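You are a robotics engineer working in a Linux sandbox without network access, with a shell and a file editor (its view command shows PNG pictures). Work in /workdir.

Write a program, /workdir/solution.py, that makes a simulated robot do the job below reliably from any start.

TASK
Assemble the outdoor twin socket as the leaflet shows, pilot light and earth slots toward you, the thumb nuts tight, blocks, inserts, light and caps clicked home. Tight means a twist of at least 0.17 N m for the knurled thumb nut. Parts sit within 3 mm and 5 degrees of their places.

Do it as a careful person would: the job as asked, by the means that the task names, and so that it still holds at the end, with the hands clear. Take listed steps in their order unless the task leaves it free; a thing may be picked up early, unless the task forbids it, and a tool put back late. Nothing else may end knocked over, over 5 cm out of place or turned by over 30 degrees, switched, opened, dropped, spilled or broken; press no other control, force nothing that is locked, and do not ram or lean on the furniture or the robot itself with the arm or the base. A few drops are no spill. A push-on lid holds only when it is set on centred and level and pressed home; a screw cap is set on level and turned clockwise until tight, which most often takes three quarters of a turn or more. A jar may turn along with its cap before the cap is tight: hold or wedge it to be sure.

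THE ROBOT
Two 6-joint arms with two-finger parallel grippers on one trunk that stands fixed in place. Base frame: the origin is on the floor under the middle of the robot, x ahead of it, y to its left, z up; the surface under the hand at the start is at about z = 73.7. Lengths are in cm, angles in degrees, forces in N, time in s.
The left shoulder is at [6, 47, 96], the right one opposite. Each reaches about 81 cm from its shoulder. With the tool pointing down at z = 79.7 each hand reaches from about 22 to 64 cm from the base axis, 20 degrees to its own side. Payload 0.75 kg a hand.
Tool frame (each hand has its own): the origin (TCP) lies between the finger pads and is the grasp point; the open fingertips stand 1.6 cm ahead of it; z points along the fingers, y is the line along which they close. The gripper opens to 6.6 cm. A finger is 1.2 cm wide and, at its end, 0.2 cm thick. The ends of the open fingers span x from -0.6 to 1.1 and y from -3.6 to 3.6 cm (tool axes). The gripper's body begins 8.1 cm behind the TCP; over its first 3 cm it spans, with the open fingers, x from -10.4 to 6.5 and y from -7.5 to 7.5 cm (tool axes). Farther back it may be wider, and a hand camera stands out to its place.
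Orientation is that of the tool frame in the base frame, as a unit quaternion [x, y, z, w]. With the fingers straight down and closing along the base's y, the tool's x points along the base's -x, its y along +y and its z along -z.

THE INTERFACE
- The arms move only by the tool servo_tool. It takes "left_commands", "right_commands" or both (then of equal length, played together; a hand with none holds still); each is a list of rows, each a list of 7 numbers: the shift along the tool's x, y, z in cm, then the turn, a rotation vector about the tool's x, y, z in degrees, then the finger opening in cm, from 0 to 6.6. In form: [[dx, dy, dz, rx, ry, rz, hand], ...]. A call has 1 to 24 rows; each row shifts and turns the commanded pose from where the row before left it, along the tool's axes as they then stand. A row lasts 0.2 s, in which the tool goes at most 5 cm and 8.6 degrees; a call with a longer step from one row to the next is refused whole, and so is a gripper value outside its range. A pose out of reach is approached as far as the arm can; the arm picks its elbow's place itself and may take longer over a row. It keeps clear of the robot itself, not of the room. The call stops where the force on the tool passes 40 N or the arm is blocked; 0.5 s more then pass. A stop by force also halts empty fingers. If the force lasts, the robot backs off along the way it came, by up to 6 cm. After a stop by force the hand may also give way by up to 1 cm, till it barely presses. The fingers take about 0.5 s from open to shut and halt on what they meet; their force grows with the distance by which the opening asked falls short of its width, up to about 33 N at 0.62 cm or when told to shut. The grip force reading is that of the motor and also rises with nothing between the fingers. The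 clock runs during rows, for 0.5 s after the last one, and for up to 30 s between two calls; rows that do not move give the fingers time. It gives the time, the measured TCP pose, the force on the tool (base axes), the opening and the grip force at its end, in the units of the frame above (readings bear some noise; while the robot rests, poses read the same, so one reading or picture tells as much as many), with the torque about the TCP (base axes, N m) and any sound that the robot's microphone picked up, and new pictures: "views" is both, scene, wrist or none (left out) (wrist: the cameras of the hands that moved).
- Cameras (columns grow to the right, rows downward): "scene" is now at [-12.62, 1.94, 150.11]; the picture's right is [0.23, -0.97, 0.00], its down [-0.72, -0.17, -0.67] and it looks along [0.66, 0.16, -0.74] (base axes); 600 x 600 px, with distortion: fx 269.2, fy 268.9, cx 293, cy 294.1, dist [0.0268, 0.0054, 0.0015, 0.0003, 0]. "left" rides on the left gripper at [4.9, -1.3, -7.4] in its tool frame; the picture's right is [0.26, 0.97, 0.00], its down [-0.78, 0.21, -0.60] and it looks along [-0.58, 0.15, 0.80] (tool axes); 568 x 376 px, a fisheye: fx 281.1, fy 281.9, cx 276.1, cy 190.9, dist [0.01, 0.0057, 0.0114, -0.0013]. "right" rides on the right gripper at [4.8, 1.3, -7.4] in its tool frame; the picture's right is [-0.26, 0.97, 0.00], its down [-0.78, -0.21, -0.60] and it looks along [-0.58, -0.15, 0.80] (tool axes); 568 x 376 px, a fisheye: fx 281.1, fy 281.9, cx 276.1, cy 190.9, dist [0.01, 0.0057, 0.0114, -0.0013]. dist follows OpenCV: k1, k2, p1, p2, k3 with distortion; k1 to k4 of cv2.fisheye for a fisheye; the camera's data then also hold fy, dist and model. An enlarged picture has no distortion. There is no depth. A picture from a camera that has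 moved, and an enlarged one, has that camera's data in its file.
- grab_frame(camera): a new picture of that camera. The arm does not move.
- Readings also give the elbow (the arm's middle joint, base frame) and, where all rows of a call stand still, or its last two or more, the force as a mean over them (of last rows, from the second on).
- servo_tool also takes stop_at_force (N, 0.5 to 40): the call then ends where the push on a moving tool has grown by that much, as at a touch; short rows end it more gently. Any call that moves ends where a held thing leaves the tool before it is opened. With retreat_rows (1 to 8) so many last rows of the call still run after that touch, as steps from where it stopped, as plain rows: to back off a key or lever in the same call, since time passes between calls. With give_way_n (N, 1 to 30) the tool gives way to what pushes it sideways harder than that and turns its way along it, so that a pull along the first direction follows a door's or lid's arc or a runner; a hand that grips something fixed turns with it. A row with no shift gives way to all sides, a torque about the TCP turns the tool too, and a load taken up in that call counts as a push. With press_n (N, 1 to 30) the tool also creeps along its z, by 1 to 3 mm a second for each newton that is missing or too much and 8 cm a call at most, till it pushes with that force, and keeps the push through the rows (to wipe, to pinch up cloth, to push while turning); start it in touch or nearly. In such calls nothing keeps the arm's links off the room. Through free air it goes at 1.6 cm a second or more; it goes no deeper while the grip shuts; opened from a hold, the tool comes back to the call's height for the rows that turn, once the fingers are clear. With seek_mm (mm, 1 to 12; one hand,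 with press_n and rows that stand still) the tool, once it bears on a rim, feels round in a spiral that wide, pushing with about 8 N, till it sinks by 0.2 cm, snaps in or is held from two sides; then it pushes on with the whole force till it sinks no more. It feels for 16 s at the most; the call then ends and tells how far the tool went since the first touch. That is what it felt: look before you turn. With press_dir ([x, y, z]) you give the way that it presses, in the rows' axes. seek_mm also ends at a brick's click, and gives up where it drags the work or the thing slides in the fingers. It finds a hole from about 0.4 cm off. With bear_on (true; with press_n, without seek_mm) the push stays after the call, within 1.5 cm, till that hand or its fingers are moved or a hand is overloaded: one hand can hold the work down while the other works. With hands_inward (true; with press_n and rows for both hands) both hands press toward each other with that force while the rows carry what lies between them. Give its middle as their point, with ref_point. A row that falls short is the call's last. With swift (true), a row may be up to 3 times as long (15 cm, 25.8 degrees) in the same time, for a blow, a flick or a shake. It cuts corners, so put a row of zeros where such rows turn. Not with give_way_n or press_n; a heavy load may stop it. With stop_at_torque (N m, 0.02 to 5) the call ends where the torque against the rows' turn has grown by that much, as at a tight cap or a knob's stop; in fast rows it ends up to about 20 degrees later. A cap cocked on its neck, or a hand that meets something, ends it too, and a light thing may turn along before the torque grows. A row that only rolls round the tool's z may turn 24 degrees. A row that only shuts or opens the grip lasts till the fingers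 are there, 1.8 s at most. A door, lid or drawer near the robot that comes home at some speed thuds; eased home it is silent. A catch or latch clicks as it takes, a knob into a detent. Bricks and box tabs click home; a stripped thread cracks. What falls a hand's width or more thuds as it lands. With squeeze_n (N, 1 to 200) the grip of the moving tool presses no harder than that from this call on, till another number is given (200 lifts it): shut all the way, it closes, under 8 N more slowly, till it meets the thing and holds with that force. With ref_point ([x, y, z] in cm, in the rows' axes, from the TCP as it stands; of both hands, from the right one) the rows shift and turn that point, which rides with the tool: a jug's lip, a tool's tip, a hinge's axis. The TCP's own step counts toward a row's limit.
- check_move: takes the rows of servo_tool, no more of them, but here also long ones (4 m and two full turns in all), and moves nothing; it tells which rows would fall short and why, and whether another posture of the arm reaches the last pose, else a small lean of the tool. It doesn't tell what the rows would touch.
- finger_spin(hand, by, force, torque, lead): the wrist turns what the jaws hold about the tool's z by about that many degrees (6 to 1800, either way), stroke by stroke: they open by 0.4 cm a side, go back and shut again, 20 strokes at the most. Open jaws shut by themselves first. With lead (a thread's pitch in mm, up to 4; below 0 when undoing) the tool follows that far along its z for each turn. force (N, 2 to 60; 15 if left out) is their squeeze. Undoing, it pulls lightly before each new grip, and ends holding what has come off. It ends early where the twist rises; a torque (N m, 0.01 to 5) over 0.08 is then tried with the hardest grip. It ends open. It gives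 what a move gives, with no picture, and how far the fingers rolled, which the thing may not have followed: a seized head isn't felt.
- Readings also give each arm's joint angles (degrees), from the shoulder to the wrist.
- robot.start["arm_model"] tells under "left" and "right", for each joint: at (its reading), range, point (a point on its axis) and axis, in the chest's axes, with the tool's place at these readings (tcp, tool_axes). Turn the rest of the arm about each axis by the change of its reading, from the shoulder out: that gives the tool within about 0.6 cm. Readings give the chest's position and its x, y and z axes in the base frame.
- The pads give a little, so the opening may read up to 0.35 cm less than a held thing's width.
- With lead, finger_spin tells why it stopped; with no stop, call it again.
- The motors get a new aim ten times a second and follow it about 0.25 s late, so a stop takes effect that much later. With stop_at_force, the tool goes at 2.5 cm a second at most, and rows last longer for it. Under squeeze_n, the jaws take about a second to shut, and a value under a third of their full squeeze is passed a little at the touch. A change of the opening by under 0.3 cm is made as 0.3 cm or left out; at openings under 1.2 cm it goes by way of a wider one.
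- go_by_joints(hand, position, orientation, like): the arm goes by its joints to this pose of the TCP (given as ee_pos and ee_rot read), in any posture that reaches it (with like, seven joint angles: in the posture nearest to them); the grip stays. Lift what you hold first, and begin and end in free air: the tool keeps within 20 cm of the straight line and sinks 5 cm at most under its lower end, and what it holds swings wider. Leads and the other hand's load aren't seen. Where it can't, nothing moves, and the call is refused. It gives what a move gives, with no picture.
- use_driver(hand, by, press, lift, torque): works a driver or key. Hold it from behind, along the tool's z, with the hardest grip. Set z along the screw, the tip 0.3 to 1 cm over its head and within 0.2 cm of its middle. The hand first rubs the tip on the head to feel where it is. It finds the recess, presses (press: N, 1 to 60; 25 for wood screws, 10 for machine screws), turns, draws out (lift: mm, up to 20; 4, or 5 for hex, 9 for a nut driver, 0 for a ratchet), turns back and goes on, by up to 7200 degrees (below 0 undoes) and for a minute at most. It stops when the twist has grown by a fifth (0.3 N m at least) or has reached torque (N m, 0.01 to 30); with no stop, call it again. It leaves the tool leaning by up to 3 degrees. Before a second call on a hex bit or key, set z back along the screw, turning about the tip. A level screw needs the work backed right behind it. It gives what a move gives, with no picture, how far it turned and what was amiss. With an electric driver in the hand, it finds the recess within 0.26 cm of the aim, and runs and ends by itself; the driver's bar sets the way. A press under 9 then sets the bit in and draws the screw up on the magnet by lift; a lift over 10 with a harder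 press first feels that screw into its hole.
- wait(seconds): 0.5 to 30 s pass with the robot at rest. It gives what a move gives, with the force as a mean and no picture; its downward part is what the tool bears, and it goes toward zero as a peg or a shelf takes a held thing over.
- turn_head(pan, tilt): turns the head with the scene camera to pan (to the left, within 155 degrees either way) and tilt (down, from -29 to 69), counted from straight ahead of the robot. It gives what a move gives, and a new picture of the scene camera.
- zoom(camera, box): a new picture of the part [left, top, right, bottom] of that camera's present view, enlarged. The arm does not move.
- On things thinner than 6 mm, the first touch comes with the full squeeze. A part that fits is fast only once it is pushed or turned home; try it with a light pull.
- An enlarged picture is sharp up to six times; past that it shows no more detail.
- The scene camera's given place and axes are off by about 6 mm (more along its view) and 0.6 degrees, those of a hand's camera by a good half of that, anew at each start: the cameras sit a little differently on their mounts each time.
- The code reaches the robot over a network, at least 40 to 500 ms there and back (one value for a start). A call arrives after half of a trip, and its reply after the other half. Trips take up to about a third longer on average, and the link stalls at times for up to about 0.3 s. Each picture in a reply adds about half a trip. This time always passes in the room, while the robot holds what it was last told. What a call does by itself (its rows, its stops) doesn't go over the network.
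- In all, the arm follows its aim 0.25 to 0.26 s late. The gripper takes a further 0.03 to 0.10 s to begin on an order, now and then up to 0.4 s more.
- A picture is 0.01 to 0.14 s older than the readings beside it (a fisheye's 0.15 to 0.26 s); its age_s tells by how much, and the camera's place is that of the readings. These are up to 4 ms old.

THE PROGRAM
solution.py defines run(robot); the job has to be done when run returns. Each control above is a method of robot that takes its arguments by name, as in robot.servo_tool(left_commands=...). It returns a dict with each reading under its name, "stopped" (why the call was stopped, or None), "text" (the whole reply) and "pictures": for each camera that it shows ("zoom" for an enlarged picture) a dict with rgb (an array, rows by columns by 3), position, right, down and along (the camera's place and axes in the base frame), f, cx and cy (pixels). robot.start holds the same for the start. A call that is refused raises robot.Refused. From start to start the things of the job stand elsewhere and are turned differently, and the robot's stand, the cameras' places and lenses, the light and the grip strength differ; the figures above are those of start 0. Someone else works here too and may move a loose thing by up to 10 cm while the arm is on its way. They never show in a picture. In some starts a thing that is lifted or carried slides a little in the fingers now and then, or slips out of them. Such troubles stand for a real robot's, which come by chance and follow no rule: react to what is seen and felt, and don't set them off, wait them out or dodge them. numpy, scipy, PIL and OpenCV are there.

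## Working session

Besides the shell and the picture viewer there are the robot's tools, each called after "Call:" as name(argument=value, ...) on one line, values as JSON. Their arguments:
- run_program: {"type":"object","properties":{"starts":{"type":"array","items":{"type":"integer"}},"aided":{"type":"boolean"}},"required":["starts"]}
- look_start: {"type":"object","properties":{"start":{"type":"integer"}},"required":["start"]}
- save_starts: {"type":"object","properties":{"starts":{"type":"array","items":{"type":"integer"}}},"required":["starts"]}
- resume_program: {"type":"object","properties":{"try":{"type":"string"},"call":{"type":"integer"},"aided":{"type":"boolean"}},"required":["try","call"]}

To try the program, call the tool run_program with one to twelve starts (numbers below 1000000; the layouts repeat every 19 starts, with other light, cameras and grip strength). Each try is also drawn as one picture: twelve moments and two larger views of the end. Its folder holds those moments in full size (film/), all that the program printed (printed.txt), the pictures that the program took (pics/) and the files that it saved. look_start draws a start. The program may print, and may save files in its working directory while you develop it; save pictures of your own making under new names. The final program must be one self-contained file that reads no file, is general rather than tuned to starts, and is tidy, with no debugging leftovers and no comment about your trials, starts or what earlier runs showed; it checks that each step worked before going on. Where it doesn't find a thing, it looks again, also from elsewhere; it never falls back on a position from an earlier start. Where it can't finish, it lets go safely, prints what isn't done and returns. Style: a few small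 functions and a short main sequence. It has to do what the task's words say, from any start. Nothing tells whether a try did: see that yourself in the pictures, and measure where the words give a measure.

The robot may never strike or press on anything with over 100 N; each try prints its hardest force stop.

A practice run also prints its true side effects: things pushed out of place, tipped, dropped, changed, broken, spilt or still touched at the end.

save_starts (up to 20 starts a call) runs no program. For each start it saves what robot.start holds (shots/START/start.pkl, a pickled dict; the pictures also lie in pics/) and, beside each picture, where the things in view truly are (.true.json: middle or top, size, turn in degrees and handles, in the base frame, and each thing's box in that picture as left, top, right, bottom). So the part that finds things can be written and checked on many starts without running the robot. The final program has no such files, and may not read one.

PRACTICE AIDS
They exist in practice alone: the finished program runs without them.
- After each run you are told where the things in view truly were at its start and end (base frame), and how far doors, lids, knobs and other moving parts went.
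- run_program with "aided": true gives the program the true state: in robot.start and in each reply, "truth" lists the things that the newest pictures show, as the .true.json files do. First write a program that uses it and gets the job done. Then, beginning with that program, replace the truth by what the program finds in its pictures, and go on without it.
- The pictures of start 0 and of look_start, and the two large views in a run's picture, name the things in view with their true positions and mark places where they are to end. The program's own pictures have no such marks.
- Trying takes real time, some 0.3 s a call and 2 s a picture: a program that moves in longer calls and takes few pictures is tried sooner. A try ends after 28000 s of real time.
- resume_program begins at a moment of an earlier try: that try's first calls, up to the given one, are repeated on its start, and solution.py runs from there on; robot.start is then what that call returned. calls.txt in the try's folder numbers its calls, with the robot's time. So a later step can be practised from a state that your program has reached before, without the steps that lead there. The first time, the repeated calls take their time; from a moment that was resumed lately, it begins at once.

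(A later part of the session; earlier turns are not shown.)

```bash
cd /workdir && cat src/d_models.py src/e_find.py
```

```text
# ---------------------------------------------------------------- the kit, in the frame of the box

BOX_TOP, STUD_TOP, FLOOR, TABLE = 5.8, 7.53, .41, -1.
PLATE, BOSS_TOP, FLANGE, COLLAR = .6, 1.9, 2.46, 1.14
STUDS = [(a * 4.1, b * 7.6) for a, b in ((-1, 1), (1, -1), (1, 1), (-1, -1))]
SEATS = {'red': 4.4, 'blue': 0., 'green': -4.4}
BOSSES, LIGHT_HOLE, STAND = [(0, -3), (0, 3)], (-3.6, 0), (-6, -29)
MAT = np.array([(-19.3, -35.8), (13.2, 35.8)])
TIP = np.array([.32, 0, 1.6])
DOWN = turn(Y, 180)


def box_shape():
    s = Shape(.45)
    s.brick((-5, 5), (-8.5, 8.5), (0, FLOOR))
    for a in SIGNS:
        s.brick((a * 5, a * 4.69), (-8.5, 8.5), (FLOOR, BOX_TOP))
        s.brick((-1.24, 1.24), (a * 8.5, a * 8.19), (FLOOR, 3.))
        for b in SIGNS:
            s.brick((a * 1.24, a * 4.69), (b * 8.5, b * 8.19), (FLOOR, BOX_TOP))
            s.brick((a * 3.19, a * 4.69), (b * 6.69, b * 8.19), (FLOOR, BOX_TOP))
    s.fuse()
    s.edges = s.edges[s.edges[:, 2] > np.where(abs(s.edges[:, 0]) < 1.3, 2.9, BOX_TOP - .01)]
    for stud in STUDS:
        s.drum(.235, BOX_TOP, STUD_TOP, stud)
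    for y in SEATS.values():
        s.loop(rect(1.155, 1.66, 1.12, (0, y)))
        s.loop(rect(.745, 1.24, FLOOR + .02, (0, y)))
        s.circle(.79, FLOOR + .02, (2.295, y))
        for a in SIGNS:
            s.brick((a * 1.155, a * .95), (y - 1.66, y + 1.66), (FLOOR, 1.12), False)
            s.brick((-1.155, 1.155), (y + a * 1.66, y + a * 1.45), (FLOOR, 1.12), False)
    return s


def jig_shape():
    """The box with the mat, the stops, the rails and the light's stand."""
    s = Shape(.7).add(BOX)
    s.brick(*MAT.T, (TABLE, 0), False)
    s.loop(rect(*np.ptp(MAT, axis=0) / 2, 0, MAT.mean(0)))
    s.brick(STAND[0] + 1.5 * np.array(SIGNS), STAND[1] + 1.5 * np.array(SIGNS), (0, 1.2))
    for a in SIGNS:
        s.brick((-16.45, 11.5), (24 + a * 5.3, 24 + a * 6.3), (0, 1.12))
        s.brick((-2.5, 2.5), (a * 8.6, a * 9.8), (0, 1.13))
        for b in SIGNS:
            s.brick((a * 5.08, a * 6.3), (b * 5.4, b * 8.2), (0, 1.13))
    return s


def back_shape():
    """The corner behind the rails, which the hands keep out of."""
    s = Shape(1)
    s.brick((15.5, 45), (13, 60), (TABLE, 10), False)
    return s


def leaflet_shape():
    s = Shape(1)
    s.hull(rect(8, 22.3, 0, (7.4, 0)), rect(.5, 22.3, 26.5, (15, 0)))
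    return s


def block_shape():
    s = Shape(.15)
    s.brick((-.8, .8), (-1.3, 1.3), (.1, 2.37))
    s.hull(rect(.7, 1.2), rect(.8, 1.3, .1))
    s.loop(rect(.8, 1.3, 2.04))
    for y in (-.835, 0, .835):
        s.circle(.35, 2.4, (0, y))
        for a, radius in itertools.product(SIGNS, (.177, .254)):
            s.circle(radius, 0, pose=shift(a * .8, y, 1.3) @ turn(Y, 90))
    return s


def grommet_shape():
    s = Shape(.15)
    for a in SIGNS:
        s.brick((a * .185, a * .55), (-1.6, 1.6), (0, 3.08))
    s.brick((-.185, .185), (-1.2, 1.2), (.3, 3.08))
    s.fuse()
    return s


def gasket_shape():
    s = Shape(.35)
    for a in SIGNS:
        s.brick((a * 5, a * 4.3), (-6.7, 6.7), (0, .4))
        s.brick((-3.2, 3.2), (a * 8.5, a * 7.8), (0, .4))
        for b in SIGNS:
            s.brick((a * 5, a * 3.2), (b * 8.5, b * 6.7), (0, .4))
    s.fuse()
    for stud in STUDS:
        s.circle(.293, .4, stud)
    return s


def panel_shape():
    s = Shape(.3)
    s.brick((-5, 5), (-8.5, 8.5), (0, PLATE))
    for stud in STUDS:
        s.circle(.3, PLATE, stud)
    for boss in BOSSES:
        s.drum(2.43, PLATE, BOSS_TOP, boss)
        s.loop(rect(1.39, 1.7, BOSS_TOP, boss))
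    for radius in (1.045, .81):
        s.circle(radius, PLATE + .02, LIGHT_HOLE)
    return s


def nut_shape():
    s = Shape(.13)
    s.drum(1.06, .4, 1.28)
    s.drum(.6, 0, .4)
    s.circle(.28, 1.3)
    s.circle(.28, 0)
    return s


def insert_shape():
    s = Shape(.2)
    s.drum(2.3, FLANGE, 3.38)
    s.brick((-1.4, 1.4), (-1.6, 1.6), (.16, FLANGE))
    s.hull(rect(1.24, 1.44), rect(1.4, 1.6, .16))
    s.step = .1
    s.loop(rect(.375, .105, 3.38, (-.57, 0)))
    for a in SIGNS:
        s.loop(carry(shift(.57, a * .7, 3.38) @ turn(Z, -30 * a), rect(.385, .105)))
        for y in (-.86, 0, .86):
            s.circle(.22, 0, pose=shift(a * 1.4, y, .82) @ turn(Y, 90))
    return s


def light_shape():
    s = Shape(.1)
    s.drum(.495, .12, COLLAR)
    s.drum(.8, COLLAR, 1.6)
    s.drum(.735, 1.6, 2.2)
    s.hull(ring(.395), ring(.495, .12))
    s.hull(ring(.735, 2.2), ring(.54, 2.45), ring(.1, 2.58))
    return s


def cap_shape():
    s = Shape(.3)
    s.drum(2.83, 0, 2.45)
    s.hull(ring(2.83, 2.45), ring(2.745, 2.55))
    for radius, z in ((2.745, 2.55), (2.83, 1.53), (2.83, 2.19)):
        s.circle(radius, z)
    return s


def finger_section(opening, depth):
    """Corners of both fingers, this far behind their ends."""
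    xs, ys = (.82 + .198 * depth, -.175 - .356 * depth), (.098 * depth, .17 + .443 * min(depth, 5.8))
    return np.array([[(xs[i], a * (opening / 2 + ys[k]), TIP[2] - depth) for i, k in ((0, 0), (1, 0), (1, 1), (0, 1))]
                     for a in SIGNS])


@functools.cache
def fingers_shape(opening):
    s = Shape(.15)
    for a, end, middle, root in zip(SIGNS, *(finger_section(opening, depth) for depth in (0, 4.9, 7.5))):
        s.hull(end, middle)
        s.hull(middle, root)
        s.brick((-2.6, 3.), (a * (opening / 2 + .55), a * (opening / 2 + 2.75)), (-5.8, -4.5), False)
        s.loop(end)
        for k in range(3):
            s.line(end[k - 1], middle[k - 1])
    return s


@functools.cache
def hand_points(opening):
    """Points on the fingers and on the body of the hand."""
    sections = np.concatenate([finger_section(opening, depth) for depth in (0, .5, 1, 1.6, 2.3, 3, 3.8, 4.6, 5.4, 6.2, 7)])
    fingers = np.concatenate([sections, (sections[:, :2] + sections[:, :1:-1]) / 2, sections[:, 2:].mean(1, keepdims=True)], 1)
    body = [*itertools.product((-2.3, 0, 2.3), np.linspace(-7.5, 7.5, 9), [-7.5]),
            *itertools.product([2.7], opening / 2 * np.array(SIGNS) + 1.6 * np.array(SIGNS), [-5.3]),
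            *itertools.product((4.5, 6.3), (-2.2, 0, 2.2), (-7, -9.5)),
            *itertools.product((-5, -8, -10.8), (-2.6, 0, 2.6), (-8.7, -13)),
            *ring(4, -13, n=8), *ring(4, -17, n=8), *ring(4.5, -22, n=8)]
    return fingers.reshape(-1, 3), np.array(body)


class Kind:
    """A sort of part: how it looks, how it can lie and where it can be pinched.

    A pinch is a frame whose y is the closing line, with the part's width along it."""

    def __init__(self, name, shape, colour, rests, pinches, folds, swing=180, painted_above=-1):
        self.name, self.shape, self.colour = name, shape, colour
        self.twins = turn(Z, np.arange(folds) * 360 / folds)
        self.points = np.r_[np.vstack(shape.corners), shape.edges[::3, :3]]
        self.painted = self.points[self.points[:, 2] > painted_above]
        self.middle = (self.points.min(0) + self.points.max(0)) / 2
        self.radius, self.height = norm(self.points - self.middle, axis=1).max(), self.points[:, 2].max()
        self.attitudes = np.concatenate([turn(Z, np.arange(0, 360 / (1 if tilt % 180 else folds), 15)) @ turn(axis, tilt)
                                         for axis, tilt in [(Y, 0)] + rests])
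        self.stops = self.attitudes[abs(self.attitudes[:, 2, 1]) < .1]
        swings = (turn(Y, np.arange(-swing, swing + 1, 6 if len(pinches) > 9 else 3))[:, None] @ turn(Z, [0, 180]) @ DOWN @ shift(-TIP)).reshape(-1, 4, 4)
        self.grasps = np.concatenate([frame @ swings for frame, _ in pinches])
        self.widths = np.repeat([width for _, width in pinches], len(swings))


def across(z, *widths, centre=(0, 0)):
    """Pinches at height z, evenly spread round the part's axis."""
    return [(shift(*centre, z) @ turn(Z, 180 * k / len(widths)), width) for k, width in enumerate(widths)]


BOX = box_shape()
JIG, LEAFLET, BACK = jig_shape(), leaflet_shape(), back_shape()
ANY_FACE = [(Y, 90), (X, 90), (Y, 180)]
# A colour is a hue, its tolerance, the least and the greatest saturation, and the share of the part that has it.
BLOCKS = {name: Kind(f'{name} block', block_shape(), (hue, 17, .35, 1, .65), ANY_FACE, across(1.35, 2.6, 1.6), 2)
          for name, hue in (('red', 350), ('blue', 203), ('green', 158))}
GROMMET = Kind('grommet', grommet_shape(), (0, 360, 0, .3, .7), ANY_FACE, across(2., 3.2, 1.1), 2)
GASKET = Kind('gasket', gasket_shape(), (15, 15, .4, 1, .001), [],
              [(shift(x, y, -.1) @ turn(Z, 90 * (abs(x) > 4)), .7) for a in SIGNS for x, y in ((a * 4.65, 0), (0, a * 8.15))], 2, 42)
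PANEL = Kind('panel', panel_shape(), (236, 14, .4, 1, .4), [],
             across(1., 2.7) + [pinch for boss in BOSSES for pinch in across(1.1, *[4.9] * 8, centre=boss)[2:6]], 1, 27)
NUT = Kind('nut', nut_shape(), (43, 17, .35, 1, .6), [(Y, 90), (Y, 180)], across(.65, *[2.2] * 12), 24)
INSERT = Kind('insert', insert_shape(), (50, 40, 0, .45, .6), [(Y, 68), (Y, -68), (X, 73), (X, -73), (Y, 180)],
              across(2.6, *[4.6] * 12), 1)
LIGHT = Kind('light', light_shape(), (0, 16, .45, 1, .5), [(Y, 90)], across(1.5, *[1.6] * 12), 24, painted_above=1.59)
CAP = Kind('cap', cap_shape(), (0, 360, 0, .3, .7), [(Y, 90), (Y, 180)], across(1.3, *[5.7] * 12), 24)


# ---------------------------------------------------------------- finding loose parts

RESTING, PROPPED = (.3, .3, .12, .5, .5, 6), (.3, .3, .3, 10, 10, 6)


def ground(points):
    on_mat = ((points[..., :2] > MAT[0] - .2) & (points[..., :2] < MAT[1] + .2)).all(-1)
    return np.where(on_mat, 0., TABLE)


def middle_of(kind, pose):
    return carry(pose, [kind.middle])[..., 0, :]


def laid(kind, attitude, place):
    """Pose(s) of a part in this attitude with its middle over a place and its lowest point level with it."""
    pose = attitude.copy()
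    pose[..., :3, 3] += place - middle_of(kind, pose)
    pose[..., 2, 3] += place[2] - carry(pose, kind.points)[..., 2].min(-1)
    return pose


def leeway(kind, pose, sigmas):
    """Covariance for a part that may be off by these deviations about its middle, along the axes of the jig."""
    return doubt(sigmas, inv(pose) @ shift(middle_of(kind, pose)))


def colour_probes(view, kind, pose):
    """Pixels that should have the part's colour (weights above zero) and pixels that should not."""
    rim = view.project(carry(pose, kind.painted))
    rim = rim[np.argmax(rim @ ring(1, n=12)[:, :2].T, 0)]
    rim = np.r_[rim, (rim + np.roll(rim, 1, 0)) / 2][::2]
    pixels = np.concatenate([rim.mean(0) + share * (rim - rim.mean(0)) for share in (.45, .8, 1.4)])
    return pixels, np.repeat([.5, .5, -1. * (kind.colour[2] > 0)], len(rim)) / len(rim) / kind.colour[4]


def weigh(view, kind, fit):
    """The fit, scored by how much of the picture speaks for it."""
    pixels, weights = colour_probes(view, kind, fit.pose)
    columns, rows = np.clip(pixels, 0, view.size - 1).astype(int).T
    tinted = np.clip(view.likeness(kind.colour)[rows, columns] @ weights, 0, 1)
    return fit._replace(match=fit.match * tinted, score=(fit.score * tinted - .2) * np.sqrt(fit.count / len(kind.shape.edges)))


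def seat_fit(view, kind, guess, level=ground):
    """Fits a loose part near the guess, lying flat unless the picture shows it propped up."""
    eye, middle = view.pose[:3, 3], middle_of(kind, guess)
    flat = guess
    for _ in range(2):
        height = middle_of(kind, laid(kind, guess, level(middle_of(kind, flat)) * Z))[2]
        flat = shift((eye - middle) * (height - middle[2]) / (eye - middle)[2]) @ guess
    resting, propped = (weigh(view, kind, view.locate(kind.shape, flat, leeway(kind, flat, sigmas), 300))
                        for sigmas in (RESTING, PROPPED))
    return propped._replace(score=propped.score - .05) if propped.score - .05 > resting.score else resting


def rough_matches(view, kind, place, radius):
    """Slides the outline of each way that the part can lie over the picture; gives the best scores and poses."""
    scale = 22 / kind.radius
    centre, n = place + kind.middle[2] * Z, int(radius * scale)
    top = view.from_above(centre, radius + 2 * kind.radius, scale)
    tint = top.likeness(kind.colour)
    if tint.sum() < 100:
        return []
    grid = (np.indices((48, 48))[::-1].reshape(2, -1).T + .5) * top.size / 48
    shown = cv2.resize(view.shows(top.on_plane(grid, centre[2] + .5)).reshape(48, 48).astype(np.float32), top.size)
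    shown = cv2.erode(shown, np.ones((3, 3)))
    edges, found = (top.edge_map(3) / np.float32(255) - .25) * shown, []
    window = lambda image, u, v: image[v - n:v + n:2, u - n:u + n:2]
    whole = lambda pixels: np.clip(pixels + .5, n, top.size - n).astype(int)
    for pose in laid(kind, kind.attitudes, place):
        points, along, _ = top.visible(kind.shape, pose)
        pick = np.linspace(0, len(points) - 1, 60).astype(int)
        pixels, normals, _ = top.trace(pose, points[pick], along[pick])
        score = np.mean([window(edges[k], *at) for k, at in zip(direction_bins(normals), whole(pixels))], 0)
        probes, weights = colour_probes(top, kind, pose)
        tinted = np.tensordot(weights, [window(tint, *at) for at in whole(probes)], 1)
        score *= np.sqrt(len(points) / len(kind.shape.edges)) * tinted.clip(0, 1)
        for _ in range(3):
            v, u = np.unravel_index(score.argmax(), score.shape)
            found.append((score[v, u], shift((n - 2 * u) / scale, (2 * v - n) / scale, 0) @ pose))
            score[max(v - 8, 0):v + 9, max(u - 8, 0):u + 9] = 0
    return found


def same_place(kind, a, b):
    return norm(middle_of(kind, a) - middle_of(kind, b)) < kind.radius


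def same_attitude(kind, a, b, within):
    return norm(untwist(inv(a) @ b @ kind.twins)[:, 3:], axis=1).min() < within


def spot(kind, sights, places, ways, level=ground):
    """Fits at the likeliest places within these (view, place, radius), in several ways at each; the best first."""
    rough = [(score, pose, view) for view, place, radius in sights for score, pose in rough_matches(view, kind, place, radius)]
    groups = []
    for score, pose, view in sorted(rough, key=lambda match: -match[0]):
        group = next((g for g in groups if same_place(kind, pose, g[0][1])), None)
        if group is None and len(groups) < places and score > .05:
            groups.append([(view, pose)])
        elif group and len(group) < ways and not any(same_attitude(kind, pose, other, 25) for _, other in group):
            group.append((view, pose))
    return sorted((seat_fit(view, kind, pose, level) for group in groups for view, pose in group), key=lambda fit: -fit.score)


def find_leaflet(view):
    """Pose of the leaflet: its foot and sides are a step from dark to bright."""
    poses = twist([(x, y, TABLE, 0, 0, yaw) for x in np.arange(14, 30, .4) for y in range(-22, 4) for yaw in range(-14, 15)])
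    bright, step = view.tone.mean(2), 0
    for a in SIGNS:
        foot = [(.15 * a, y, .4 * a) for y in range(-20, 21, 2)]
        sides = [(.58 * z, b * (21 - .7 * a), z) for b in SIGNS for z in range(1, 7)]
        u, v = np.moveaxis(np.clip(view.project(carry(poses, foot + sides)), 0, view.size - 1).astype(int), -1, 0)
        step = step + a * bright[v, u] * (1 if a > 0 else 1.15)
    return poses[step.clip(-10, 30).sum(1).argmax()]
```

```bash
cd /workdir && cat src/f_arm.py src/g_plan.py
```

```text
# ---------------------------------------------------------------- cameras and arms

FRICTION = np.array([.28, .75, .28, .05, 0, .1])      # degrees by which a sliding joint trails its command
TRUST = np.array([.7, .6, .45, .5, .35, .6])      # the share of a joint's miss that will show again in the next move
STIFFNESS = np.array([43., 265, 227, 10.4, 37, 10.4]) * 1.745      # N cm per degree
OPEN = 6.6


class Setback(Exception):
    """A step did not come off; the part is looked for and taken anew."""


def picture_pose(picture):
    pose = shift(picture['position'])
    pose[:3, :3] = Rotation.from_matrix(np.array([picture[k] for k in ('right', 'down', 'along')]).T).as_matrix()
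    return pose


def enlarge(robot, camera, point, radius):
    """Enlarged picture of a ball round a point that is given in the camera's frame."""
    lens = robot.start['pictures'][camera]
    off_axis = np.radians(angle(point, Z))
    middle = unit(point[:2]) * (off_axis if lens['model'] == 'fisheye' else np.tan(off_axis)) * lens['f']
    size = np.array(lens['rgb'].shape[1::-1])
    half = np.clip(lens['f'] * np.arctan(radius / norm(point)), size[0] / 12, min(size[1] / 2 - 1, lens['f'] * .7))
    middle = np.clip(middle + [lens['cx'], lens['cy']], half, size - half)
    return robot.zoom(camera=camera, box=[int(v) for v in (*(middle - half), *(middle + half))])['pictures']['zoom']


class Arm:
    """One arm, commanded in joint angles and calibrated against the jig."""

    def __init__(self, robot, side):
        self.robot, self.side, self.opening, self.clicks = robot, side, OPEN, 0
        self.signs = np.array([-1, 1, 1, -1, 1, -1]) if side == 'left' else np.ones(6)
        self.read(robot.start)
        self.command = self.joints.copy()
        self.given_mount = self.mount = inv(forward(side, self.joints)[0]) @ picture_pose(robot.start['pictures'][side])
        self.base, self.offsets = np.eye(4), np.zeros(6)
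        self.cov = np.diag(np.array([1.5, 1.5, 1.5, .1, .1, 1, 1.5, 1, 1, 3, 3, 3, .4, .4, .6, .4, .4, .4]) ** 2)
        self.rest = joints_for(side, shift(SHOULDER[side] * [1, 1.35, 1] + [19, 0, 10]) @ DOWN)

    def read(self, reply):
        get = lambda name: np.array(reply[f'{self.side}_{name}'], float)
        joints = np.delete(get('joint angles'), 2) * self.signs
        pose, slope = forward(self.side, joints)
        miss = (get('ee_pos') - pose[:3, 3]) @ pose[:3, :3]
        self.joints = joints + slope[:3].T @ np.linalg.solve(slope[:3] @ slope[:3].T + .04 * np.eye(3), miss)
        self.width, self.reply = float(get('width')), reply
        self.force, self.torque = get('force'), get('ft_torque')
        self.clicks += 'snap' in reply['text'] or 'click' in reply['text'].partition('heard')[2]
        DEV.setdefault('trace', []).append((self.side, DEV['robot'] and DEV['robot'].n, getattr(self, 'command', joints).copy(), self.joints, self.force, self.torque))  # DEV

    def pose_at(self, joints):
        return self.base @ forward(self.side, joints + self.offsets)[0]

    @property
    def pose(self):
        return self.pose_at(self.joints)

    def joints_at(self, pose):
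        return joints_for(self.side, inv(self.base) @ pose) - self.offsets

    def camera_at(self, joints):
        """The camera's pose and its twist for each unit of the calibration; with no joints, in the tool's frame."""
        if joints is None:
            return self.mount, np.c_[np.zeros((6, 12)), adjoint(self.mount)]
        tool, slope = forward(self.side, joints + self.offsets)
        tool = self.base @ tool
        return tool @ self.mount, np.c_[np.eye(6), adjoint(tool) @ slope, adjoint(tool @ self.mount)]

    def learn(self, view, fit, joints):
        """Takes in a sighting of the box or the fingers: a Kalman step on base, joint zeros and camera mount."""
        noise = inv(fit.info + 1e-3 * np.eye(6)) + doubt([.02] * 3 + [.05] * 3, inv(fit.pose) @ view.pose)
        base, offsets, mount, change = self.base, self.offsets, self.mount, np.zeros(18)
        for _ in range(3):
            camera, slope = self.camera_at(joints)
            gain = self.cov @ slope.T @ inv(slope @ self.cov @ slope.T + noise)
            change = gain @ (slope @ change - untwist(camera @ inv(view.pose) @ fit.pose))
            self.base, self.offsets, self.mount = twist(change[:6]) @ base, offsets + change[6:12], mount @ twist(change[12:])
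        self.cov = self.cov - gain @ slope @ self.cov + np.diag((.05 * change) ** 2)

    def look(self, point, radius):
        picture = enlarge(self.robot, self.side, carry(inv(self.pose @ self.mount), [point])[0], radius)
        joints = joints_for(self.side, picture_pose(picture) @ inv(self.given_mount))
        pose, slope = self.camera_at(joints)
        view = View(picture, pose, [(fingers_shape(round(self.width, 1)), pose @ inv(self.mount), .12)])
        view.joints, view.cov = joints, slope @ self.cov @ slope.T
        return view

    def play(self, commands, pace=1., **options):
        """Sends these joint commands as rows, with more rows between them where they lie far apart."""
        rows, pose = [], forward(self.side, self.command)[0]
        for goal in commands:
            steps = 2
            while steps > 1:
                speed = forward(self.side, self.command)[1] @ (goal - self.command)
                steps = np.ceil(max(norm(speed[:3]) / 5, norm(speed[3:]) / 15, abs(goal - self.command).max() / 15) / pace + 1e-9)
                self.command = self.command + (goal - self.command) / steps
                last, pose = pose, forward(self.side, self.command)[0]
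                rows.append([*map(float, untwist(inv(last) @ pose).round(6)), float(self.opening)])
        for k in range(0, len(rows), 24):
            self.read(self.robot.servo_tool(**{f'{self.side}_commands': rows[k:k + 24], 'swift': pace > .55, **options}))
            if self.reply['stopped']:
                self.command = self.joints.copy()
                raise Setback(self.reply['stopped'])

    def lead(self, path):
        """Commands that pull the joints along this path against their friction."""
        last, ahead, commands = self.joints, 0, []
        for joints in path:
            moves = abs(joints - last) > FRICTION / 8
            ahead, last = np.where(moves, np.sign(joints - last) * FRICTION, ahead), np.where(moves, joints, last)
            commands.append(last + ahead)
        return commands

    def move(self, path, pace=.8, trust=TRUST):
        """Follows a path of joint angles; where the arm comes to rest corrects the next move."""
        self.play(self.lead([*path, path[-1]]), pace)
        self.command = self.command + trust * (self.joints - path[-1])

    def line_to(self, pose):
        start = self.pose
        way = untwist(inv(start) @ pose)
        return self.joints_at(start @ twist(np.linspace(0 * way, way, 2 + int(norm(way[:3]) / 1.5))[1:]))

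    def slide(self, pose, pace=.25, trust=TRUST):
        self.move(self.line_to(pose), pace, trust)

    def grip(self, opening):
        self.opening = min(opening, OPEN)
        self.play([self.command] * 3, .5)


# ---------------------------------------------------------------- planning

class Relief:
    """Heights of all that stands on the bench, widened by several margins."""
    CELL, CORNER, CELLS = .15, np.array([-40, -70]), np.array([560, 930])

    def __init__(self, things):
        heights = np.full(self.CELLS, TABLE, np.float32)
        for shape, pose in things:
            for corners, planes in zip(shape.corners, shape.solids):
                cells, planes = self.cells(carry(pose, corners)), planes @ inv(pose)
                patch = tuple(slice(c.min(), c.max() + 1) for c in cells)
                outside = (np.moveaxis(np.mgrid[patch], 0, -1) * self.CELL + self.CORNER) @ planes[:, :2].T + planes[:, 3]
                up = planes[:, 2] > .02
                top = (-outside[..., up] / planes[up, 2]).min(-1)
                inside = (outside + top[..., None] * planes[:, 2]).max(-1) < .03
                heights[patch] = np.maximum(heights[patch], np.where(inside, top, TABLE))
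        self.maps = [heights]
        for size in (3, 5, 7, 11, 15):
            self.maps.append(cv2.dilate(self.maps[-1], cv2.getStructuringElement(cv2.MORPH_ELLIPSE, (size, size))))

    def cells(self, points):
        return tuple(np.moveaxis(np.clip((points[..., :2] - self.CORNER) / self.CELL + .5, 0, self.CELLS - 1).astype(int), -1, 0))

    def room(self, points, margins):
        """For each margin, the least height of these points over what lies under and beside them."""
        cells = self.cells(points)
        return np.stack([(points[..., 2] - self.maps[k][cells]).min(-1) for k in margins], -1)

    def crowding(self, tools, opening):
        """The cost of having the hand at these poses: infinite where it would touch something."""
        fingers, body = hand_points(round(min(opening, OPEN), 1))
        cost = (self.room(carry(tools, body), (2, 3, 4)) < (.5, .8, 1.3)) @ (99, 3., 1.)
        free = cost < 99
        cost[free] += (self.room(carry(tools[free], fingers), (1, 2, 3)) < (.05, .12, .12)) @ (99, 2.5, .8)
        return np.where(cost < 99, cost, np.inf)


def strain(joints):
    """The cost of postures: infinite out of range, and rising toward the ends of it."""
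    _, shoulder, elbow, forearm, pitch, roll = np.moveaxis(joints, -1, 0)
    spare = np.stack([66 - shoulder, 1.5 * (elbow - 40), 100 - abs(forearm), pitch - 15, 118 - pitch, 166 - abs(roll)], -1)
    return np.where(spare.min(-1) > 0, ((15 - spare).clip(0) ** 2).sum(-1) / 90 + (forearm / 45) ** 2 + (roll / 200) ** 2, np.inf)


def hold_costs(arm, relief, tools, widths):
    """The cost of closing or opening the fingers at each of these tool poses."""
    cost = np.full(tools.shape[:-2], np.inf)
    fair = (tools[..., 2, 2] < -.45) & (abs(tools[..., 2, 1]) < .42)
    poses = tools[fair]
    cost[fair] = (strain(arm.joints_at(poses)) + 3 * (1 + poses[:, 2, 2]) + 4 * abs(poses[:, 2, 1])
                  + 1.5 * (1 + poses[:, 2, :3] @ arm.mount[:3, 2]))
    for width in np.unique(widths):
        some = np.isfinite(cost) & (widths == width)
        cost[some] += relief.crowding(tools[some], width + PLAY)
    return cost


PLAY = 1.


def free_places(relief, kind):
    """A few bare places on the mat, where a part can be put down to be taken anew."""
    space = cv2.distanceTransform((abs(relief.maps[0]) < .1).astype(np.uint8), cv2.DIST_L2, 5) * relief.CELL
    grid = np.array([(x, y, 0.) for x in range(-16, 4) for y in range(-32, 14)])
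    worth = np.minimum(space[relief.cells(grid)] - kind.radius, 3.) - .02 * norm(grid - (-13, -3, 0), axis=1)
    places = []
    while len(places) < 4 and worth.max() > .5:
        places.append(grid[worth.argmax()])
        worth[norm(grid - places[-1], axis=1) < 8] = 0
    return places


def plan_moves(arms, relief, part, goals, grasp_costs):
    """The cheapest way to one of the goals, with stops on the mat where no single grasp will do.

    Gives the first arm and grasp, all poses where it may put the part (goals first) and the cost left from each."""
    kind = part.kind
    poses, left = goals, np.zeros(len(goals))
    takes = [hold_costs(arm, relief, part.pose @ kind.grasps, kind.widths) + part.shunned for arm in arms]
    costs = [hold_costs(arm, relief, goals[:, None] @ kind.grasps, kind.widths) + grasp_costs for arm in arms]
    onward = lambda: [(cost + left[:, None]).min(0) for cost in costs]
    if np.min(np.add(takes, onward())) > np.min(takes) + np.min(costs) + REGRASP and kind.radius < 5:
        stops = np.concatenate([laid(kind, kind.stops, place) for place in free_places(relief, kind)])
        poses, left = np.r_[goals, stops], np.r_[left, np.full(len(stops), np.inf)]
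        costs = [np.r_[cost, hold_costs(arm, relief, stops[:, None] @ kind.grasps, kind.widths)] for arm, cost in zip(arms, costs)]
        for _ in range(3):
            left = np.minimum(left, REGRASP + np.min([(cost + rest).min(1) for cost, rest in zip(costs, onward())], 0))
    total = np.add(takes, onward())
    if not np.isfinite(total.min()):
        raise Setback('no way to take it to its place')
    which, grasp = np.unravel_index(total.argmin(), total.shape)
    log('plan', arms[which].side, 'cost %.1f take %.1f' % (total.min(), takes[which][grasp]), 'w', kind.widths[grasp], 'tilt %d' % angle(-Z, (part.pose @ kind.grasps[grasp])[:3, 2]), arms[which].joints_at(part.pose @ kind.grasps[grasp]).round())  # DEV
    return arms[which], grasp, poses, left


REGRASP = 2.5


def viewpoints(arm, relief, point, distance):
    """Tool poses that show this point to the hand's camera, their costs and the directions of view."""
    bearing = np.degrees(np.arctan2(*(point - carry(arm.base, [SHOULDER[arm.side]])[0])[1::-1]))
    side, tilt, roll = np.mgrid[-60:61:30, -15:56:10, -150:151:30].reshape(3, -1)
    gaze = arm.mount[:3, :3] @ unit(np.array([0, -.15, 1]))
    tools = (shift(point) @ turn(Z, bearing + side) @ turn(Y, -tilt) @ turn(Z, roll - side) @ DOWN
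             @ shift(-arm.mount[:3, 3] - distance * gaze))
    directions = tools[:, :3, :3] @ gaze
    clear = relief.room(carry(tools, np.vstack(hand_points(OPEN))), [4])[:, 0] > 2
    hidden = relief.room(point - directions[:, None] * np.arange(2, 12)[:, None], [3])[:, 0] < 0
    return tools, np.where(clear, strain(arm.joints_at(tools)), np.inf) + 30 * (directions[:, 2] + .84) ** 2 + 3 * hidden, directions


def travel(arm, relief, joints, load=np.zeros((0, 3))):
    """Goes to these joint angles, with the shoulder raised as far as the things on the way need."""
    points = np.vstack([*hand_points(round(arm.width, 1)), load])
    path = np.linspace(arm.joints, joints, 3 + int((abs(joints - arm.joints) / (3.5, 4, 5, 8, 8, 12)).max()))
    poses = np.array([arm.pose_at(q) for q in path])
    room = relief.room(carry(poses, points), [5])[:, 0]
    lift = (2.5 - room).clip(0)
    if norm(carry(poses, points) - carry(poses[0], points), axis=2).max() < 1.5:
        lift *= 0
    lift = np.maximum(lift, np.maximum(np.r_[lift[1:], 0], np.r_[0, lift[:-1]]))
    lift = np.minimum(np.maximum.accumulate(lift), np.maximum.accumulate(lift[::-1])[::-1])
    poses[:, 2, 3] += lift
    if lift[0] > .5:
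        arm.slide(poses[0], .35)
    arm.move(arm.joints_at(poses[1:]))
    if lift[-1] > 0:
        arm.slide(arm.pose_at(joints))
```

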